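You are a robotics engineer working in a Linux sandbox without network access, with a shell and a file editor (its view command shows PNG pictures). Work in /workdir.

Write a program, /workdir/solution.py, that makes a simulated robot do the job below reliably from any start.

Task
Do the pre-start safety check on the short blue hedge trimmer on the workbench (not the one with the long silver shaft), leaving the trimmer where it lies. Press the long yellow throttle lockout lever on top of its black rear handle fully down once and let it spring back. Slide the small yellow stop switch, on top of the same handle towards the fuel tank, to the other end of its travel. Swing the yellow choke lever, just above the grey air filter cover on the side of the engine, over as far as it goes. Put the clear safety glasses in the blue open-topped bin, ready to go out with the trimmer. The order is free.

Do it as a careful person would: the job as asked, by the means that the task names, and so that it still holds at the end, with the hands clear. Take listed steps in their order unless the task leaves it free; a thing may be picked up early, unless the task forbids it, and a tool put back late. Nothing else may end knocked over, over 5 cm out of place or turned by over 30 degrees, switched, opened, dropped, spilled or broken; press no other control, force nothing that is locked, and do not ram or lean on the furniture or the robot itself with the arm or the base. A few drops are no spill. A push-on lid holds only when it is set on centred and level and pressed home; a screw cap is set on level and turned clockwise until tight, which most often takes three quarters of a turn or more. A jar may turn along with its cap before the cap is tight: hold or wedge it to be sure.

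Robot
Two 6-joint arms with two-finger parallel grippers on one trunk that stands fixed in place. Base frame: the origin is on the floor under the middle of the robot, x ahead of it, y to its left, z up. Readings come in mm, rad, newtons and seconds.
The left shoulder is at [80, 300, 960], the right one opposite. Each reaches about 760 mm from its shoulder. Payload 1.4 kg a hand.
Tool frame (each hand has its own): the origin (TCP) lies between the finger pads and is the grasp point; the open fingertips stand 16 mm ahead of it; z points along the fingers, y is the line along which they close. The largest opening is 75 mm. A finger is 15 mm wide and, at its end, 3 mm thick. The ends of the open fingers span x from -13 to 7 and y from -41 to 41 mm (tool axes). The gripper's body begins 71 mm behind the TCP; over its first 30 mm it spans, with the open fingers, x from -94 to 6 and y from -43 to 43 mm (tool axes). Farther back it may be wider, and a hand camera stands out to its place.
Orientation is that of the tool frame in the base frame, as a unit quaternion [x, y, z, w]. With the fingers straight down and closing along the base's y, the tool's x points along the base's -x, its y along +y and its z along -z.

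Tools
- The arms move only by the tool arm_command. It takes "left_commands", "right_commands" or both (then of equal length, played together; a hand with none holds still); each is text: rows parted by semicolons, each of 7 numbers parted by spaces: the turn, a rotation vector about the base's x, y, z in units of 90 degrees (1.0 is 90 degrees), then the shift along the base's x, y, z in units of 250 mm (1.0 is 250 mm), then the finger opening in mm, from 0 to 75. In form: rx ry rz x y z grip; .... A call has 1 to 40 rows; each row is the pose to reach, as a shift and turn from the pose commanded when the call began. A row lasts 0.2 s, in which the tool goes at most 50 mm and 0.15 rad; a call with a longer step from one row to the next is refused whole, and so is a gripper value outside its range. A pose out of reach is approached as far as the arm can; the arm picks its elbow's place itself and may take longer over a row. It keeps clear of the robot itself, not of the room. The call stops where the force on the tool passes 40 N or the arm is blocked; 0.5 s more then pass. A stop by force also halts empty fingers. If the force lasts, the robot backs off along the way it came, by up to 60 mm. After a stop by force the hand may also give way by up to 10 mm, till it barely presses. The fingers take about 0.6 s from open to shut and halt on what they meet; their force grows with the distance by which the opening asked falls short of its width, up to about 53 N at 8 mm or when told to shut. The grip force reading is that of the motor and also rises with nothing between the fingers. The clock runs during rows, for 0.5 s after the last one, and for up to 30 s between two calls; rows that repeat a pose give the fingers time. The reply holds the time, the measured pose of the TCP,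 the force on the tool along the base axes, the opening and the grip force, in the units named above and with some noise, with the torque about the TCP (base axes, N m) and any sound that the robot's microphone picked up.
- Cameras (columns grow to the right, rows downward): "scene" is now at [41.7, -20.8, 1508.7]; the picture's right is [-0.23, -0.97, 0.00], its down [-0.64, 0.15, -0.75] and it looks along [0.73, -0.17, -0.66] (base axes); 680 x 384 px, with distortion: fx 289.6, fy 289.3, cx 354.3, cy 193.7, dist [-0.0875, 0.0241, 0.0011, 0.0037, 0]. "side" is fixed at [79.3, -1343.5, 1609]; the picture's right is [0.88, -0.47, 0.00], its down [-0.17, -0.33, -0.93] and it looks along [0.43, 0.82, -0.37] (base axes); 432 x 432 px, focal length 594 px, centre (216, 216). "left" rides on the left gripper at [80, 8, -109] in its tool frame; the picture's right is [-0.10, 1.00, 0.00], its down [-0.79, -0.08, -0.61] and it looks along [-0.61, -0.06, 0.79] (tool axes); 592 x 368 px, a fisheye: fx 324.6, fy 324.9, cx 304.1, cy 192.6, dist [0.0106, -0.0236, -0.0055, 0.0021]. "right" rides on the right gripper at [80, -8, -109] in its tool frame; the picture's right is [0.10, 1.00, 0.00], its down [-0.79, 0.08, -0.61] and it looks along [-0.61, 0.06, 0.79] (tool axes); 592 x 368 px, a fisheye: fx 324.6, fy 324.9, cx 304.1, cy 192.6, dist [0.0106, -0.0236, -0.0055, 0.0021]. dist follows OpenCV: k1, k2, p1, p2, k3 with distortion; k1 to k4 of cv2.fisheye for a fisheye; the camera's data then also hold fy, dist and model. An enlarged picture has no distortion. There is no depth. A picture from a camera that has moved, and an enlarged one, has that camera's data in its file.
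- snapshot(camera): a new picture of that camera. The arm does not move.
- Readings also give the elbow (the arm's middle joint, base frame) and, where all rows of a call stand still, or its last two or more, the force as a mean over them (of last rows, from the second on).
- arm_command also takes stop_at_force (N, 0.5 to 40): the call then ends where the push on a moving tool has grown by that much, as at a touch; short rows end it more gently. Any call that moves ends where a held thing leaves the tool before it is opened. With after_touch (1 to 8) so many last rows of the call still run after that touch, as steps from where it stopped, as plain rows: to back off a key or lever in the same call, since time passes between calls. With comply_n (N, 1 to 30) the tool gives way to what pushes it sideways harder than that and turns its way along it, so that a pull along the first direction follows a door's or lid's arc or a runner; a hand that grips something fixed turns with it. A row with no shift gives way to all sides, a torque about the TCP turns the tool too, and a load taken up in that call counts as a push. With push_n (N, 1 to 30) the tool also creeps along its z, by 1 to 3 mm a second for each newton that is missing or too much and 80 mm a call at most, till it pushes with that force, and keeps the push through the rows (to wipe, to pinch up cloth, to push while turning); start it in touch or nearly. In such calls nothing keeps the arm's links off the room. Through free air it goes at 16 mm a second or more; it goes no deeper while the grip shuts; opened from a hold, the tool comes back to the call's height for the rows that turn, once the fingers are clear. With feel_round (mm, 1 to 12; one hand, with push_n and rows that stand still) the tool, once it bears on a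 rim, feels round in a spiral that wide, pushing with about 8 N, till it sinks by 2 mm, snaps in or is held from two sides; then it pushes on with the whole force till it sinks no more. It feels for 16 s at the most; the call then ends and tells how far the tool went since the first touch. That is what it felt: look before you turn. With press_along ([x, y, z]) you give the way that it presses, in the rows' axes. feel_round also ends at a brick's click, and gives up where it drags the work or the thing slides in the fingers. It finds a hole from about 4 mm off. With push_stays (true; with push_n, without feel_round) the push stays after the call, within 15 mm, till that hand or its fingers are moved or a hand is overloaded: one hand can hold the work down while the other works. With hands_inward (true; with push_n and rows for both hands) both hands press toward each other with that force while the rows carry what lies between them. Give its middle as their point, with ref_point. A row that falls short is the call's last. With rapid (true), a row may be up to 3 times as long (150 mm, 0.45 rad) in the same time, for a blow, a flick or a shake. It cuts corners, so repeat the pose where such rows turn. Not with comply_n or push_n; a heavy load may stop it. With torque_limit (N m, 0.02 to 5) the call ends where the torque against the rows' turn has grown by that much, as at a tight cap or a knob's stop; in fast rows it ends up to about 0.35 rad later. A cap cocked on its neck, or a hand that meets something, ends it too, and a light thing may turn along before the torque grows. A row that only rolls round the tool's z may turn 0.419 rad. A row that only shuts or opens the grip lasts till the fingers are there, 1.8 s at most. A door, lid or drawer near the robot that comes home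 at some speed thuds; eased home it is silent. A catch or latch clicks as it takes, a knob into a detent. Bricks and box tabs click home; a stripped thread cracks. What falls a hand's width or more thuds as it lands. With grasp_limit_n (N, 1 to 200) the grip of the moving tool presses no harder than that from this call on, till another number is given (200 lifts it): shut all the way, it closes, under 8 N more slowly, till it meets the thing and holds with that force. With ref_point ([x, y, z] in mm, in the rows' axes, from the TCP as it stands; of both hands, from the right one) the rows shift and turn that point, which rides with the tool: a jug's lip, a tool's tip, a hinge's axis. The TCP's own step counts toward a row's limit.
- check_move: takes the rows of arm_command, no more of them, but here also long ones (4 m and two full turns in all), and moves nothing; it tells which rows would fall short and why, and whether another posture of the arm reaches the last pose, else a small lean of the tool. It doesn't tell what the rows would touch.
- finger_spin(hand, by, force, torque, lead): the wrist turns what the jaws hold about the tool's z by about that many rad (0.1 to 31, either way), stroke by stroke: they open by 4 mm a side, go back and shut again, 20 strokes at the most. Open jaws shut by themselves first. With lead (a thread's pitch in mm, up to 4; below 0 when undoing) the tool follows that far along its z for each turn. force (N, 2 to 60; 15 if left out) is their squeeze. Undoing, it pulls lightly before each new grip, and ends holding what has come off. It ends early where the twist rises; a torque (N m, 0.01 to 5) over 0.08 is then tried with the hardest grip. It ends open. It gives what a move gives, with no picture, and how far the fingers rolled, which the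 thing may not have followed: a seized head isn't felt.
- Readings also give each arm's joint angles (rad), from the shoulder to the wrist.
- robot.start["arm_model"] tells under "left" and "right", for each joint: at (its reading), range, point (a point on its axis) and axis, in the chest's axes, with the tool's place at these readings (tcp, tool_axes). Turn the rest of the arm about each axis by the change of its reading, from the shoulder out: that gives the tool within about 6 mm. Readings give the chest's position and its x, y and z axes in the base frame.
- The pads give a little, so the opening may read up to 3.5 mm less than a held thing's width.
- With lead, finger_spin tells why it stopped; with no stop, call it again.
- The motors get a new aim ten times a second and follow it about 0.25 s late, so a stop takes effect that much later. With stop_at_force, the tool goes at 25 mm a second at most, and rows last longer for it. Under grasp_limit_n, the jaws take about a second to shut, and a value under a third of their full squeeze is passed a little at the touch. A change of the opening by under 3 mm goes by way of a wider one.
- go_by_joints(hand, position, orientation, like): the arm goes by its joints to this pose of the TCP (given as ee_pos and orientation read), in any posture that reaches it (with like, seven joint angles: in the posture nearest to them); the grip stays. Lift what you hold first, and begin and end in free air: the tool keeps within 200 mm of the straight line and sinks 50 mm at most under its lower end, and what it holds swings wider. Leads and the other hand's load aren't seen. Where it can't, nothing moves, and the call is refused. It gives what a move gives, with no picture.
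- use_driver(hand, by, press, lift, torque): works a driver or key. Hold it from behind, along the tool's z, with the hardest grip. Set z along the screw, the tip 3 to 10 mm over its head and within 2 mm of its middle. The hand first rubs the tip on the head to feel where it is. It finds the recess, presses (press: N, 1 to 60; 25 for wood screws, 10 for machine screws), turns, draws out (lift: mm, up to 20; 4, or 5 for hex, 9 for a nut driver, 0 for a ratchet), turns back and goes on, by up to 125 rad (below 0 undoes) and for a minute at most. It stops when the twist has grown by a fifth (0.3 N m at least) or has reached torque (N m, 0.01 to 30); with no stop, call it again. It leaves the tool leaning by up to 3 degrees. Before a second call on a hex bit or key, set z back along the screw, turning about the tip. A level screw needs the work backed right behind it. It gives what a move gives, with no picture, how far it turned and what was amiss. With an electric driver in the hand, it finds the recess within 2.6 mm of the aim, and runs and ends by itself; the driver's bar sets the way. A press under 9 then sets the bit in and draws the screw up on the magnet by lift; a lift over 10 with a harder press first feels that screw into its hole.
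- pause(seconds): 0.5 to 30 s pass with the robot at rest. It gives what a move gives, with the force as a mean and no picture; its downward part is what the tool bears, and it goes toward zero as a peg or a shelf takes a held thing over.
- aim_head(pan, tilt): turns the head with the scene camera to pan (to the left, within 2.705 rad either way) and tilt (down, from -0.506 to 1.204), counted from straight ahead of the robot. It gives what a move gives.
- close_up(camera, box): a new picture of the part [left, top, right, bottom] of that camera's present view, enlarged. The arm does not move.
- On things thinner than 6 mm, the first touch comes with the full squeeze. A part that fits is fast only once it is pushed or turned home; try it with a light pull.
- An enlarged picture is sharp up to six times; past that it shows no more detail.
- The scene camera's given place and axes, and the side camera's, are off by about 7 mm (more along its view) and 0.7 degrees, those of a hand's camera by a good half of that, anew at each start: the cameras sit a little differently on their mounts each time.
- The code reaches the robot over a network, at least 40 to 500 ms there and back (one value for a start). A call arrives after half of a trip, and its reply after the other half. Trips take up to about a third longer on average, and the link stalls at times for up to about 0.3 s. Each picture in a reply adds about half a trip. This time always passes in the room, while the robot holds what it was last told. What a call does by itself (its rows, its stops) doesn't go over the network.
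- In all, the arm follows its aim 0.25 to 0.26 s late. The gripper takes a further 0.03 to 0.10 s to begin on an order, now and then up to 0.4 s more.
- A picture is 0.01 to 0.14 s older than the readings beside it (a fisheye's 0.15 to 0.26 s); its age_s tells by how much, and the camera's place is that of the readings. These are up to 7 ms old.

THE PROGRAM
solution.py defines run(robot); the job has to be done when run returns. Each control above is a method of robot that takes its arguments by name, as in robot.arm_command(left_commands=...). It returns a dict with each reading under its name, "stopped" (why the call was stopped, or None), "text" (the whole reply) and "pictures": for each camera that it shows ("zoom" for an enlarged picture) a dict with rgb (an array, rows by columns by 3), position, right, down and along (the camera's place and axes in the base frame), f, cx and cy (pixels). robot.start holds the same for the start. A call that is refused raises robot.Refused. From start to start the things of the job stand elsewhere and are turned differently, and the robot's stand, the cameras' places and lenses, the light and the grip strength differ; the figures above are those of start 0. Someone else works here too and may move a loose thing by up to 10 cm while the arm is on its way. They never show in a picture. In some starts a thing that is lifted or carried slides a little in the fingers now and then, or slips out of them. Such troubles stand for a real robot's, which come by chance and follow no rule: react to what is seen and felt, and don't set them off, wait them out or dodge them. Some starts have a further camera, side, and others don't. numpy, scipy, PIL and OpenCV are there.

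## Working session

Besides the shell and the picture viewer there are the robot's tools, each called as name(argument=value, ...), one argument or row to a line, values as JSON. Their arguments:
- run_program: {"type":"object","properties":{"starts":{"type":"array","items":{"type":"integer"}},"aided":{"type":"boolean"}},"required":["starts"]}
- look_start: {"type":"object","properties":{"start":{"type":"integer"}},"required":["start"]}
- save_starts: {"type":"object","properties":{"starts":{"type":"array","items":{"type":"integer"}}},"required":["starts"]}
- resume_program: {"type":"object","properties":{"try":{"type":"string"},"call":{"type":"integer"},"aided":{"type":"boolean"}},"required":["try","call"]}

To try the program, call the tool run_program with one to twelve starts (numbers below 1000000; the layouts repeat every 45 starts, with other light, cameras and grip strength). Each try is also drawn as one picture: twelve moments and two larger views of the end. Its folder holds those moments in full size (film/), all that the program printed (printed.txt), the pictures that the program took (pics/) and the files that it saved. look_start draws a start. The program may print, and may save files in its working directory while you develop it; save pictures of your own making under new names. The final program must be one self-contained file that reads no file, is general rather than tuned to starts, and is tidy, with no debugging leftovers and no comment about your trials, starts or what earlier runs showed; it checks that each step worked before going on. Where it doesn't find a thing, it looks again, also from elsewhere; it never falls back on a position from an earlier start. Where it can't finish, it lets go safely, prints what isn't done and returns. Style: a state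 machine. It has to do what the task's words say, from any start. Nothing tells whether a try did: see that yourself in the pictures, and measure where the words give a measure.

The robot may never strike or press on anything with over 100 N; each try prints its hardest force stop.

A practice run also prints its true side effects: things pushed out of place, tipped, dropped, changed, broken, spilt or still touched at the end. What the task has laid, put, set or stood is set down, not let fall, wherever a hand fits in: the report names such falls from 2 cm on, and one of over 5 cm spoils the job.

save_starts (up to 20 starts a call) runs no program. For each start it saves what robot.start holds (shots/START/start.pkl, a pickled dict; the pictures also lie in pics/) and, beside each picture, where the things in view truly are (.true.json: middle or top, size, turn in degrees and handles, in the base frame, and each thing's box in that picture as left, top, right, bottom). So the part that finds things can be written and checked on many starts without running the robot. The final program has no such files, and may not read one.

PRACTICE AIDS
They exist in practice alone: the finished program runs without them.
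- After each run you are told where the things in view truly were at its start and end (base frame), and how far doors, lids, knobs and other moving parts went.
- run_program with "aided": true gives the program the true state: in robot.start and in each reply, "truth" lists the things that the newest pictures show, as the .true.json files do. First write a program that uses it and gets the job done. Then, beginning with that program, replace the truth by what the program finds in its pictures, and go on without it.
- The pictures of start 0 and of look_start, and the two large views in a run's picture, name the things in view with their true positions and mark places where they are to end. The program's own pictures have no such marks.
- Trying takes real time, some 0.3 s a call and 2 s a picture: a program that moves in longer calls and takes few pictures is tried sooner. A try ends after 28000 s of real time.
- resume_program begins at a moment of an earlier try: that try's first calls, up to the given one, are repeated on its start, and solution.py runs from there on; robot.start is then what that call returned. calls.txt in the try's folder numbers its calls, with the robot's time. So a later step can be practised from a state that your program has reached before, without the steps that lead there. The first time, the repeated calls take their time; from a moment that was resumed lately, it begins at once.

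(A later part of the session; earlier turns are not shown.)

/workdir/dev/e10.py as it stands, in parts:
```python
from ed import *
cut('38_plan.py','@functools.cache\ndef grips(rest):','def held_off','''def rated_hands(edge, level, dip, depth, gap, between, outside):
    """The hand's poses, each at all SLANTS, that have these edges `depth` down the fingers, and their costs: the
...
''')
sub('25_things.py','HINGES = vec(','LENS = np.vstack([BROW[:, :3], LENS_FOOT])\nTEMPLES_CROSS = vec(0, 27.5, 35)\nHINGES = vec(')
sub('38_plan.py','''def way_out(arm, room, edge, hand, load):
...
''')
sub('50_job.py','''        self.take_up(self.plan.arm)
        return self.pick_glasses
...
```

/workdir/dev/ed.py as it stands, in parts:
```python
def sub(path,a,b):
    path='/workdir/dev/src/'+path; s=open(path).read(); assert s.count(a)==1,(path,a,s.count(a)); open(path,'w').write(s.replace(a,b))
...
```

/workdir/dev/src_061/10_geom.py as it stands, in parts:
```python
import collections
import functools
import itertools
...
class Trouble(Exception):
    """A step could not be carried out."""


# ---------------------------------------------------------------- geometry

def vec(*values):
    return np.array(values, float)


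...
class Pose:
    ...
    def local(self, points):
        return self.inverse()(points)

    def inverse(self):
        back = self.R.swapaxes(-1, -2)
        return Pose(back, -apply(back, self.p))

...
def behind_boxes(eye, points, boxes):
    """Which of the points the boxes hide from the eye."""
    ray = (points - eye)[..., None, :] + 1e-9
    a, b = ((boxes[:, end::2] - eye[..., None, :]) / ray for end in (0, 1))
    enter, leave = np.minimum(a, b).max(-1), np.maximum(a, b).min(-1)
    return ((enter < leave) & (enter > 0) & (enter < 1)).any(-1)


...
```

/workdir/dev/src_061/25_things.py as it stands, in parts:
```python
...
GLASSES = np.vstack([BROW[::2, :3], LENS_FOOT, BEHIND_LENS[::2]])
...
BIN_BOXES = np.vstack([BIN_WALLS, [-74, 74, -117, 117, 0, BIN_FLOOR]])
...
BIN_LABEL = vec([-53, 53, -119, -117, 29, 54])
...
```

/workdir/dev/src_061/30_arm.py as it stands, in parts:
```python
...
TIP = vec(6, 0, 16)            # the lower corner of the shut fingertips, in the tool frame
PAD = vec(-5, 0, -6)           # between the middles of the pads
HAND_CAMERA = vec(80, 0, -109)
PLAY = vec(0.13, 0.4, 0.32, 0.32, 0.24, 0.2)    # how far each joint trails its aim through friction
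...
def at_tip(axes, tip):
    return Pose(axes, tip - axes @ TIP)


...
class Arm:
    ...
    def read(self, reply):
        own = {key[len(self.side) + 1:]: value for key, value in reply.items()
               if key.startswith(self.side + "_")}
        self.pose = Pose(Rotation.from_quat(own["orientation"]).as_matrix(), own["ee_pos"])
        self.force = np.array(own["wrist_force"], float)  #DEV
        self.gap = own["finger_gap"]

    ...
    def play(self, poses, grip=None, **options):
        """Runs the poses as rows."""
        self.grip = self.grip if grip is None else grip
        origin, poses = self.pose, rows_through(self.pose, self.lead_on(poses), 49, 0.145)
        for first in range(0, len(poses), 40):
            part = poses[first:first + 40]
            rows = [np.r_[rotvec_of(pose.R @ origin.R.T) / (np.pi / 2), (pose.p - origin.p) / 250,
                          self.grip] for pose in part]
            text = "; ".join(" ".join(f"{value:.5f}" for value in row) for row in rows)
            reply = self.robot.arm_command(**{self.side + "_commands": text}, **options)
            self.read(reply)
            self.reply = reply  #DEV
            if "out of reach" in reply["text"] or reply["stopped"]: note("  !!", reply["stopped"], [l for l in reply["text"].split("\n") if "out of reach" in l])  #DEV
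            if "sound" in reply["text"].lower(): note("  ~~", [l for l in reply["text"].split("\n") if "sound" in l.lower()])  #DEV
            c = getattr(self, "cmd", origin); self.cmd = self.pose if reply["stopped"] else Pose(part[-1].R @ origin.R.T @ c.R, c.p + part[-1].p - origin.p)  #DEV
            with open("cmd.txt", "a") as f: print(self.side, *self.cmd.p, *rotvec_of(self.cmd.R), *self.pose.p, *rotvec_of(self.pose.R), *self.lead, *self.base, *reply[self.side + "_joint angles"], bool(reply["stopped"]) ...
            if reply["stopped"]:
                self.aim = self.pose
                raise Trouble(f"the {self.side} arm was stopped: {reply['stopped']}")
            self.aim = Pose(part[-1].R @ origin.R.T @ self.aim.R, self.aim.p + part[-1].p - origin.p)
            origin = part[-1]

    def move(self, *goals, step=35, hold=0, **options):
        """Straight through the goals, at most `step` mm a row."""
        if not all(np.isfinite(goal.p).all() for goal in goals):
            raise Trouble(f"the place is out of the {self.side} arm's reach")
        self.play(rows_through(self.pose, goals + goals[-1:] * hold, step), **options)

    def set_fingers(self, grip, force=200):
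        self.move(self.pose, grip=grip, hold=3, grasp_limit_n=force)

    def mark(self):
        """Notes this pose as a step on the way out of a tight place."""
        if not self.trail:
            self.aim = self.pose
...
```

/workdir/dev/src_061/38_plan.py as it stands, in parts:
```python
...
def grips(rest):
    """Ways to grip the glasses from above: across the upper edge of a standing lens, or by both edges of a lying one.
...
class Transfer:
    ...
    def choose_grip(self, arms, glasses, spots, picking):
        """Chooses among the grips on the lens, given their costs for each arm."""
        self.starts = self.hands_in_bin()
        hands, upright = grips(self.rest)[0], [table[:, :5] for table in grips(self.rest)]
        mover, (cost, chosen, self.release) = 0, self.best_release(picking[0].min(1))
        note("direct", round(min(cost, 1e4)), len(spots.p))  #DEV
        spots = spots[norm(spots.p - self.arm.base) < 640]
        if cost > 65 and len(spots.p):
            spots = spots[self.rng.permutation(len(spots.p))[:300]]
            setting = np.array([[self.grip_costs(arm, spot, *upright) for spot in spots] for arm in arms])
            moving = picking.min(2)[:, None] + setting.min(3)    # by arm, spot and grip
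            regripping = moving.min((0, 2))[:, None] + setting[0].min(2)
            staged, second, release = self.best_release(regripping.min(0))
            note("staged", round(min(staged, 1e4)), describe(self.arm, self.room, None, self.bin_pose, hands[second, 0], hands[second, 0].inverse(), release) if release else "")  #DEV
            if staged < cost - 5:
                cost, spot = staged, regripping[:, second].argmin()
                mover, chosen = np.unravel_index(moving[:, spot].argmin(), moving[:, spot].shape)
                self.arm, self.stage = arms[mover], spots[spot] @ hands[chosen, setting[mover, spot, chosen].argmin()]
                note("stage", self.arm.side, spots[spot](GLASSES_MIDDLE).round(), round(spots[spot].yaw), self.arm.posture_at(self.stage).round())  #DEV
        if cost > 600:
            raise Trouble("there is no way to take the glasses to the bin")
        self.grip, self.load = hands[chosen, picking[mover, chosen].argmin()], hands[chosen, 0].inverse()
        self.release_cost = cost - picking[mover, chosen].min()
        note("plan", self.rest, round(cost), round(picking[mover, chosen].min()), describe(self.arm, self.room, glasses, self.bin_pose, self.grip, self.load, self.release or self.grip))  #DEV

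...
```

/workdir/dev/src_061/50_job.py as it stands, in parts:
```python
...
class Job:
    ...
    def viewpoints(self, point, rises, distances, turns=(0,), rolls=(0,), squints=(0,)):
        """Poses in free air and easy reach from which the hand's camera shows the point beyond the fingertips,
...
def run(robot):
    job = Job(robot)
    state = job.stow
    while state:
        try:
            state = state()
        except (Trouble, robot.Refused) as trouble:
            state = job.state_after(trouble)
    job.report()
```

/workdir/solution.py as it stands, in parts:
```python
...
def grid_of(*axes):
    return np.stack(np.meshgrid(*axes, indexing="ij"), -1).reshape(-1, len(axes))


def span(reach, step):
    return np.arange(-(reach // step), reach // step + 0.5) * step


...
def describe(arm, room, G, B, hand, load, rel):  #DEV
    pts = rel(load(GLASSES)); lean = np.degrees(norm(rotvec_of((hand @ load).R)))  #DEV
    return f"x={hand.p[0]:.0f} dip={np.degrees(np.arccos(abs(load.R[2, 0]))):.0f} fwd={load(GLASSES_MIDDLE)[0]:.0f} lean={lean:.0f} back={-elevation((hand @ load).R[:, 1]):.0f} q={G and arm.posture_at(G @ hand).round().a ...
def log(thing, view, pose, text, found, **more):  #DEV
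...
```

```bash
cd /workdir/runs; grep -l 'left the tool' 0[4-6]*/notes.txt | while read f; do awk -v f=$f '/^TASK/{t=$2} /!! .*left the tool/{print f, t, $4,$5,$6,$7, "| prev:", substr(p,1,60)} {p=$0}' $f; done; echo; cat 05[6-9]*/notes.txt 062*/notes.txt | grep TROUBLE | cut -c1-70 | sort | uniq -c | sort -rn; cut -c1-150 062_start356/notes.txt | grep -v 'bring\|travel' | head -48
```

```text
054_start294/notes.txt glasses row 5 (right hand): | prev:   travel right 32 [ 60. -24.  49.]
054_start301/notes.txt switch row 1 (left hand): | prev:  L48 t 45/54 j=1/0 tip=[  3  72 139] gap=42
055_start294/notes.txt  row 1 (right hand): | prev: 2 10.0 [ 24.  24.  66.  63.   6. 105.] [([535.0, -70.0, 998.
057_start324/notes.txt switch row 1 (left hand): | prev:  L32 t 42/46 j=1/0 tip=[  3  71 139] gap=42
062_start349/notes.txt switch row 1 (left hand): | prev:  L35 t 50/51 j=0/0 tip=[  4  72 138] gap=42

      9 TROUBLE there is no way to take the glasses to the bin
      8 TROUBLE the trimmer could not be recognised from the hand
      7 TROUBLE the glasses could not be recognised from the hand
      2 TROUBLE the left arm was stopped: stopped in row 1 (left hand): the he
      1 TROUBLE the hand could not be lined up with the glasses
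      1 TROUBLE the bin could not be recognised from the hand
 L0 t 100/107 [541 201 919] 0
   switch 0.05 48 43 31 18 3 -15 -23
   choke 0.00 493 469 425 374 322 273 215
TASK glasses 1
 L1 b 0.95/0.90 [ 568 -373  922] 50
 L2 g 0.62 rest 0 [350 -97 925] 94
 L3 g 0.61 up [0.07 0.01 1.  ] hid 0.0 LOST [353 -97 919] 95
 L4 g 0.51 rest 90 [649 -93 940] -2
 L5 g 0.39 up [-0.1   0.05 -0.99] hid 1.0 LOST [ 607 -117  956] 169
 L6 g 0.49 rest -90 [615 -48 956] 168
 L7 g 0.40 up [-0.16  0.08 -0.98] hid 1.0 LOST [ 587 -115  962] 169
 L8 g 0.47 rest 180 [ 616 -117  951] 170
 L9 g 0.35 up [-0.   -0.99  0.1 ] hid 1.0 LOST [616 -49 945] 169
 L10 g 0.44 rest 0 LOST [ 579 -109  920] -7
 L11 g 0.44 rest 90 LOST [586 -49 940] -9
 L12 g 0.46 rest -90 [616 -49 948] 168
 L13 g 0.38 up [-0.17  0.07 -0.98] hid 1.0 LOST [ 587 -114  962] 169
 L14 g 0.43 rest 180 LOST [ 631 -108  964] -10
 L15 g 0.42 rest 0 LOST [351 -98 921] 95
 L16 g 0.40 rest 90 LOST [ 507 -358  941] -43
 L17 g 0.37 rest -90 LOST [ 508 -359  956] 137
 L18 g 0.22 rest 180 LOST [361 -93 964] -103
 L19 g 0.36 rest 0 LOST [538 280 924] -139
 L20 g 0.55 rest 90 [604  32 942] 3
 L21 g 0.34 up [ 0.    0.99 -0.11] hid 1.0 LOST [607  32 941] 1
 L22 g 0.42 rest -90 LOST [672  26 944] 171
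 L23 g 0.34 rest 180 LOST [634  27 961] -19
 L24 g 0.39 rest 0 LOST [ 998 -307  912] 161
 L25 g 0.56 rest 90 [633 -92 942] -2
 L26 g 0.34 up [ 0.02 -0.12  0.99] hid 1.0 LOST [ 598 -115  918] -5
 L27 g 0.46 rest -90 [ 600 -165  958] -2
 L28 g 0.33 up [-0.05  0.05 -1.  ] hid 1.0 LOST [ 608 -118  957] 169
 L29 g 0.38 rest 180 LOST [ 642 -106  976] -7
 L30 g 0.30 rest 0 LOST [547 289 924] -136
 L31 g 0.39 rest 90 LOST [534 294 940] 43
 L32 g 0.46 rest -90 [678 189 951] 43
 L33 g 0.38 up [-0.03 -1.   -0.05] hid 1.0 LOST [682 191 947] 42
 L34 g 0.34 rest 180 LOST [634  28 960] -19
 L35 g 0.40 rest 0 LOST [  421 -1128   925] 114
 L36 g 0.41 rest 90 LOST [ 269 -971  948] 111
 L37 g 0.43 rest -90 LOST [  412 -1064   956] 107
 L38 g 0.40 rest 180 LOST [ 316 -896  968] -75
 L39 g 0.26 rest 0 LOST [348 991 916] -110
 L40 g 0.44 rest 90 LOST [ 423 1000  945] -111
 L41 g 0.29 rest -90 LOST [ 360 1038  955] -121
 L42 g 0.24 rest 180 LOST [ 413 1017  969] -115
 L43 g 0.39 rest 0 LOST [1083 -809  921] -51
 L44 g 0.38 rest 90 LOST [ 591 -532  939] 140
```

```bash
cd /workdir/dev; python3 - <<'E'
from ed import *
sub('10_geom.py','''    """A step could not be carried out."""
''','''    """A step could not be carried out."""


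class Slip(Trouble):
    """A move ended because what the fingers held got away."""
''')
sub('30_arm.py','''                raise Trouble(f"the {self.side} arm was stopped: {reply['stopped']}")
''','''                kind = Slip if "left the tool" in reply["stopped"] else Trouble
                raise kind(f"the {self.side} arm was stopped: {reply['stopped']}")
''')
sub('30_arm.py','''        self.move(self.pose, grip=grip, hold=3, grasp_limit_n=force)
''','''        try:
            self.move(self.pose, grip=grip, hold=3, grasp_limit_n=force)
        except Slip:    # a control that gives way between the fingers can end the squeeze early
            self.move(self.pose, grip=grip, hold=3, grasp_limit_n=force)
''')
E
./build.sh final; cat > lint.py <<'E'
import ast,re,builtins,collections
src=open('/workdir/solution.py').read(); tree=ast.parse(src)
words=collections.Counter(re.findall(r'[A-Za-z_]\w*',re.sub(r'""".*?"""|#[^\n]*','',src,flags=re.S)))
defined=set(dir(builtins))
for n in ast.walk(tree):
    if isinstance(n,(ast.FunctionDef,ast.ClassDef)):
        defined.add(n.name)
        if words[n.name]<2 and not n.name.startswith('__'): print('unused def',n.name)
    if isinstance(n,ast.Name) and isinstance(n.ctx,ast.Store):
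        defined.add(n.id)
        if words[n.id]<2: print('unused name',n.id,n.lineno)
    if isinstance(n,ast.Attribute) and isinstance(n.ctx,ast.Store):
        if not any(isinstance(m,ast.Attribute) and m.attr==n.attr and isinstance(m.ctx,ast.Load) for m in ast.walk(tree)): print('unused attr',n.attr,n.lineno)
    if isinstance(n,ast.arg): defined.add(n.arg)
    if isinstance(n,ast.alias):
        nm=n.asname or n.name; defined.add(nm)
        if words[nm]<2: print('unused import',nm)
    if isinstance(n,ast.ExceptHandler) and n.name: defined.add(n.name)
    if isinstance(n,ast.FunctionDef):
        loads={m.id for m in ast.walk(n) if isinstance(m,ast.Name) and isinstance(m.ctx,ast.Load)}
        for m in ast.walk(n):
            if isinstance(m,ast.Name) and isinstance(m.ctx,ast.Store) and m.id not in loads and m.id!='_': print('unused local',n.name,m.id)
        for a in n.args.args:
            if a.arg not in loads and a.arg!='self': print('unused arg',n.name,a.arg)
for n in ast.walk(tree):
    if isinstance(n,ast.Name) and n.id not in defined: print('UNDEFINED',n.id,n.lineno)
print('long lines',[(i+1,len(l)) for i,l in enumerate(src.split('\n')) if len(l)>120])
print(len(src.split('\n')),'lines', re.findall(r'open\(|pickle|truth|DEV|\bnote\(|\blog\(',src.replace('np.log(','')))
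E
python3 lint.py; grep -n 'print(' ../solution.py
```

```text
unused def run
unused name PAD 643
unused local choose_grip release
unused arg choose_grip glasses
long lines [(586, 121), (614, 121), (1318, 121), (1620, 125), (1653, 121), (1721, 121), (1789, 121), (1821, 121), (1833, 123)]
1870 lines []
1592:        print(f"Trouble: {trouble}.")
1598:        print(f"Not done: {'; '.join(undone)}." if undone else "The whole job is done.")
```

```bash
cd /workdir; for n in 586 614 1318 1620 1653 1721 1789 1821 1833; do sed -n "${n}p" solution.py; done; sed -n '/^class Transfer/,/def hand_cost/p' solution.py
```

```text
    edges = [([-a, back, z], [a, back, z], 0) for z in (0, top)] + [([-a, front, z], [a, front, z], 0) for z in (0, low)]
        covered = behind_boxes(eye, ends, BIN_BOXES) & ~(behind_boxes(eye, ends, BIN_LABEL) & (eye[1] < BIN_LABEL[0, 2]))
            tries = at_tip(Rotation.from_rotvec(0.15 * noise[:, :3]).as_matrix() @ hand.R, hand(TIP) + 12 * noise[:, 3:])
        return [middle + self.trimmer.pose.R @ offset for offset in sorted(grid_of([0, 250], span(700, 350), [0]), key=norm)]
            centres, radii = np.hstack([centres, poses(self.plan.load(GLASSES))]), np.r_[radii, np.full(len(GLASSES), 2)]
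        """Brings the hand to a pose in the thing's frame, correcting by sight; `frame` turns that to the tolerance's."""
        poses = self.viewpoints(middle, range(20, 90, 8), (280, 320, 360, 410), span(45, 15), span(90, 30), span(25, 25))
        """Adapts the plan to the bin as just seen. That looks tilted by as much as the hand is; the way to it is not."""
        if behind_boxes(self.bin.pose.local(view.eye), self.bin.pose.local(glasses.pose(GLASSES)), BIN_BOXES).mean() < 0.1:
class Transfer:
    """A plan to take the glasses to the bin, with the first of the arms.

    `grip` is the hand's pose in the glasses' frame and `release` that in the bin's frame. If the lens is hemmed in,
    the plan is only for `sliding` them into the open by the temples. If no grip at their present place suits the bin,
    `stage` is the hand's pose for setting them down at a handier one. Both may fall to either arm.
    Poses of the hand like those that were `tried` before are avoided."""

    def __init__(self, arms, room, glasses, bin_pose, spots, tried):
        self.arm, self.room, self.bin_pose, self.tried = arms[0], room, bin_pose, tried
        self.rng = np.random.default_rng(len(tried))
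        self.rest = min(RESTS, key=lambda rest: norm(turn("x", rest)[2] - glasses.R[2]))
        self.gap, self.stage = GRIPS[self.rest][2], None
        picking, pinching = (np.array([self.grip_costs(arm, glasses, *table) for arm in arms])
                             for table in (grips(self.rest), pinches()))
        self.sliding = self.rest == 0 and pinching.min() + 50 < min(picking.min(), 300)
        if self.sliding:
            mover, *chosen = np.unravel_index(pinching.argmin(), pinching.shape)
            self.arm, self.grip = arms[mover], pinches()[0][tuple(chosen)]
            self.load = self.grip.inverse()
        else:
            self.choose_grip(arms, glasses, spots, picking)

    def choose_grip(self, arms, glasses, spots, picking):
        """Chooses among the grips on the lens, given their costs for each arm."""
        self.starts = self.hands_in_bin()
        hands, upright = grips(self.rest)[0], [table[:, :5] for table in grips(self.rest)]
        mover, (cost, chosen, self.release) = 0, self.best_release(picking[0].min(1))
        spots = spots[norm(spots.p - self.arm.base) < 640]
        if cost > 65 and len(spots.p):
            spots = spots[self.rng.permutation(len(spots.p))[:300]]
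            setting = np.array([[self.grip_costs(arm, spot, *upright) for spot in spots] for arm in arms])
            moving = picking.min(2)[:, None] + setting.min(3)    # by arm, spot and grip
            regripping = moving.min((0, 2))[:, None] + setting[0].min(2)
            staged, second, release = self.best_release(regripping.min(0))
            if staged < cost - 5:
                cost, spot = staged, regripping[:, second].argmin()
                mover, chosen = np.unravel_index(moving[:, spot].argmin(), moving[:, spot].shape)
                self.arm, self.stage = arms[mover], spots[spot] @ hands[chosen, setting[mover, spot, chosen].argmin()]
        if cost > 600:
            raise Trouble("there is no way to take the glasses to the bin")
        self.grip, self.load = hands[chosen, picking[mover, chosen].argmin()], hands[chosen, 0].inverse()
        self.release_cost = cost - picking[mover, chosen].min()

    def grip_costs(self, arm, glasses, hands, costs):
        """Adds to the costs of grips how tight it is to come there and to lift, and how poorly the glasses are seen."""
        costs = np.where((costs < 50) & (arm.ease(glasses @ hands) > 0), costs, np.inf)
        near = np.isfinite(costs)
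        if not near.any():
            return costs
        poses = glasses @ hands[near]
        way = [held_off(poses, distance) for distance in (0, 30, STAND_OFF)] + [arm.raised(poses, h) for h in (25, 55)]
        gap = np.min([clearance(self.room, *arm.spheres(pose, self.gap)) for pose in way], 0)
        eyes, lines = way[1](HAND_CAMERA), glasses(GLASSES_LINES)
        seen = arm.can_see(way[1].local(lines))
        for place, boxes in self.room:
            seen &= ~behind_boxes(place.local(eyes)[:, None], place.local(lines), boxes)
        costs[near] += (shortfall(gap, 5, 12) + shortfall(np.min([arm.ease(pose) for pose in way], 0), 3, 9)
                        + shortfall(arm.posture_at(poses)[:, 2], 38, 56) + shortfall(30 * seen.mean(1), 15, 27)
                        + shortfall(eyes[:, 2] - BENCH_Z, 40, 90)
                        + sum(40 * (norm(poses(HAND_CAMERA) - pose(HAND_CAMERA)) < 45) for pose in self.tried))
        return costs

    def hand_cost(self, hands):
```

```bash
cd /workdir/dev; python3 - <<'E'
from ed import *
sub('30_arm.py','PAD = vec(-5, 0, -6)           # between the middles of the pads\n','')
sub('25_things.py','''    edges = [([-a, back, z], [a, back, z], 0) for z in (0, top)] + [([-a, front, z], [a, front, z], 0) for z in (0, low)]
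''','''    edges = [([-a, y, z], [a, y, z], 0) for y, height in ((back, top), (front, low)) for z in (0, height)]
''')
sub('25_things.py','''        covered = behind_boxes(eye, ends, BIN_BOXES) & ~(behind_boxes(eye, ends, BIN_LABEL) & (eye[1] < BIN_LABEL[0, 2]))
''','''        label = behind_boxes(eye, ends, BIN_LABEL) & (eye[1] < BIN_LABEL[0, 2])
        covered = behind_boxes(eye, ends, BIN_BOXES) & ~label
''')
sub('38_plan.py','''            tries = at_tip(Rotation.from_rotvec(0.15 * noise[:, :3]).as_matrix() @ hand.R, hand(TIP) + 12 * noise[:, 3:])
''','''            turns = Rotation.from_rotvec(0.15 * noise[:, :3]).as_matrix()
            tries = at_tip(turns @ hand.R, hand(TIP) + 12 * noise[:, 3:])
''')
sub('38_plan.py','self.choose_grip(arms, glasses, spots, picking)','self.choose_grip(arms, spots, picking)')
sub('38_plan.py','def choose_grip(self, arms, glasses, spots, picking):','def choose_grip(self, arms, spots, picking):')
sub('38_plan.py','describe(self.arm, self.room, glasses, self.bin_pose, self.grip','describe(self.arm, self.room, None, self.bin_pose, self.grip')
sub('38_plan.py','staged, second, release = self.best_release','staged, second, _ = self.best_release')
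sub('38_plan.py',', describe(self.arm, self.room, None, self.bin_pose, hands[second, 0], hands[second, 0].inverse(), release) if release else "")',')')
sub('38_plan.py','hands, upright = grips(self.rest)[0]','hands, little_slanted = grips(self.rest)[0]')
sub('38_plan.py','spot, *upright)','spot, *little_slanted)')
sub('50_job.py','''        return [middle + self.trimmer.pose.R @ offset for offset in sorted(grid_of([0, 250], span(700, 350), [0]), key=norm)]
''','''        offsets = sorted(grid_of([0, 250], span(700, 350), [0]), key=norm)
        return [middle + self.trimmer.pose.R @ offset for offset in offsets]
''')
sub('50_job.py','''            centres, radii = np.hstack([centres, poses(self.plan.load(GLASSES))]), np.r_[radii, np.full(len(GLASSES), 2)]
''','''            centres = np.hstack([centres, poses(self.plan.load(GLASSES))])
            radii = np.r_[radii, np.full(len(GLASSES), 2)]
''')
sub('50_job.py','''"""Brings the hand to a pose in the thing's frame, correcting by sight; `frame` turns that to the tolerance's."""''','''"""Brings the hand to a pose in the thing's frame by sight; `frame` turns that frame to the tolerance's."""''')
sub('50_job.py','''        poses = self.viewpoints(middle, range(20, 90, 8), (280, 320, 360, 410), span(45, 15), span(90, 30), span(25, 25))
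''','''        poses = self.viewpoints(middle, range(20, 90, 8), (280, 320, 360, 410),
                                turns=span(45, 15), rolls=span(90, 30), squints=span(25, 25))
''')
sub('50_job.py','''"""Adapts the plan to the bin as just seen. That looks tilted by as much as the hand is; the way to it is not."""''','''"""Adapts the plan to the bin as just seen, which looks tilted as much as the hand is; the way to it is not."""''')
sub('50_job.py','''        if behind_boxes(self.bin.pose.local(view.eye), self.bin.pose.local(glasses.pose(GLASSES)), BIN_BOXES).mean() < 0.1:
''','''        eye, points = self.bin.pose.local(view.eye), self.bin.pose.local(glasses.pose(GLASSES))
        if behind_boxes(eye, points, BIN_BOXES).mean() < 0.1:
''')
sub('50_job.py','''        except (Trouble, robot.Refused) as trouble:
''','''        except (Trouble, robot.Refused, ValueError, IndexError, cv2.error) as trouble:    # a fit may break down too
''')
sub('10_geom.py','import collections\n','''"""Pre-start safety check of the short hedge trimmer, and the safety glasses into the blue bin.

The head finds the things by fitting models of their shapes to its pictures; the hands then close in on them by their
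own cameras. The state machine is `Job`, at the end. Lengths are in mm and angles in degrees unless said otherwise."""
import collections
''')
E
./build.sh final; python3 lint.py; python3 - <<'E'
import importlib.util,numpy as np
def load(p,n):
    s=importlib.util.spec_from_file_location(n,p); m=importlib.util.module_from_spec(s); s.loader.exec_module(m); return m
a=load('/workdir/solution.py','a'); b=load('/workdir/runs/062_start347/solution.py','b')
print(np.abs(a.BIN_EDGES-b.BIN_EDGES).max())
E
rm -rf src_final1; cp -r src src_final1
```

```text
unused def run
long lines []
1879 lines []
0.0
```

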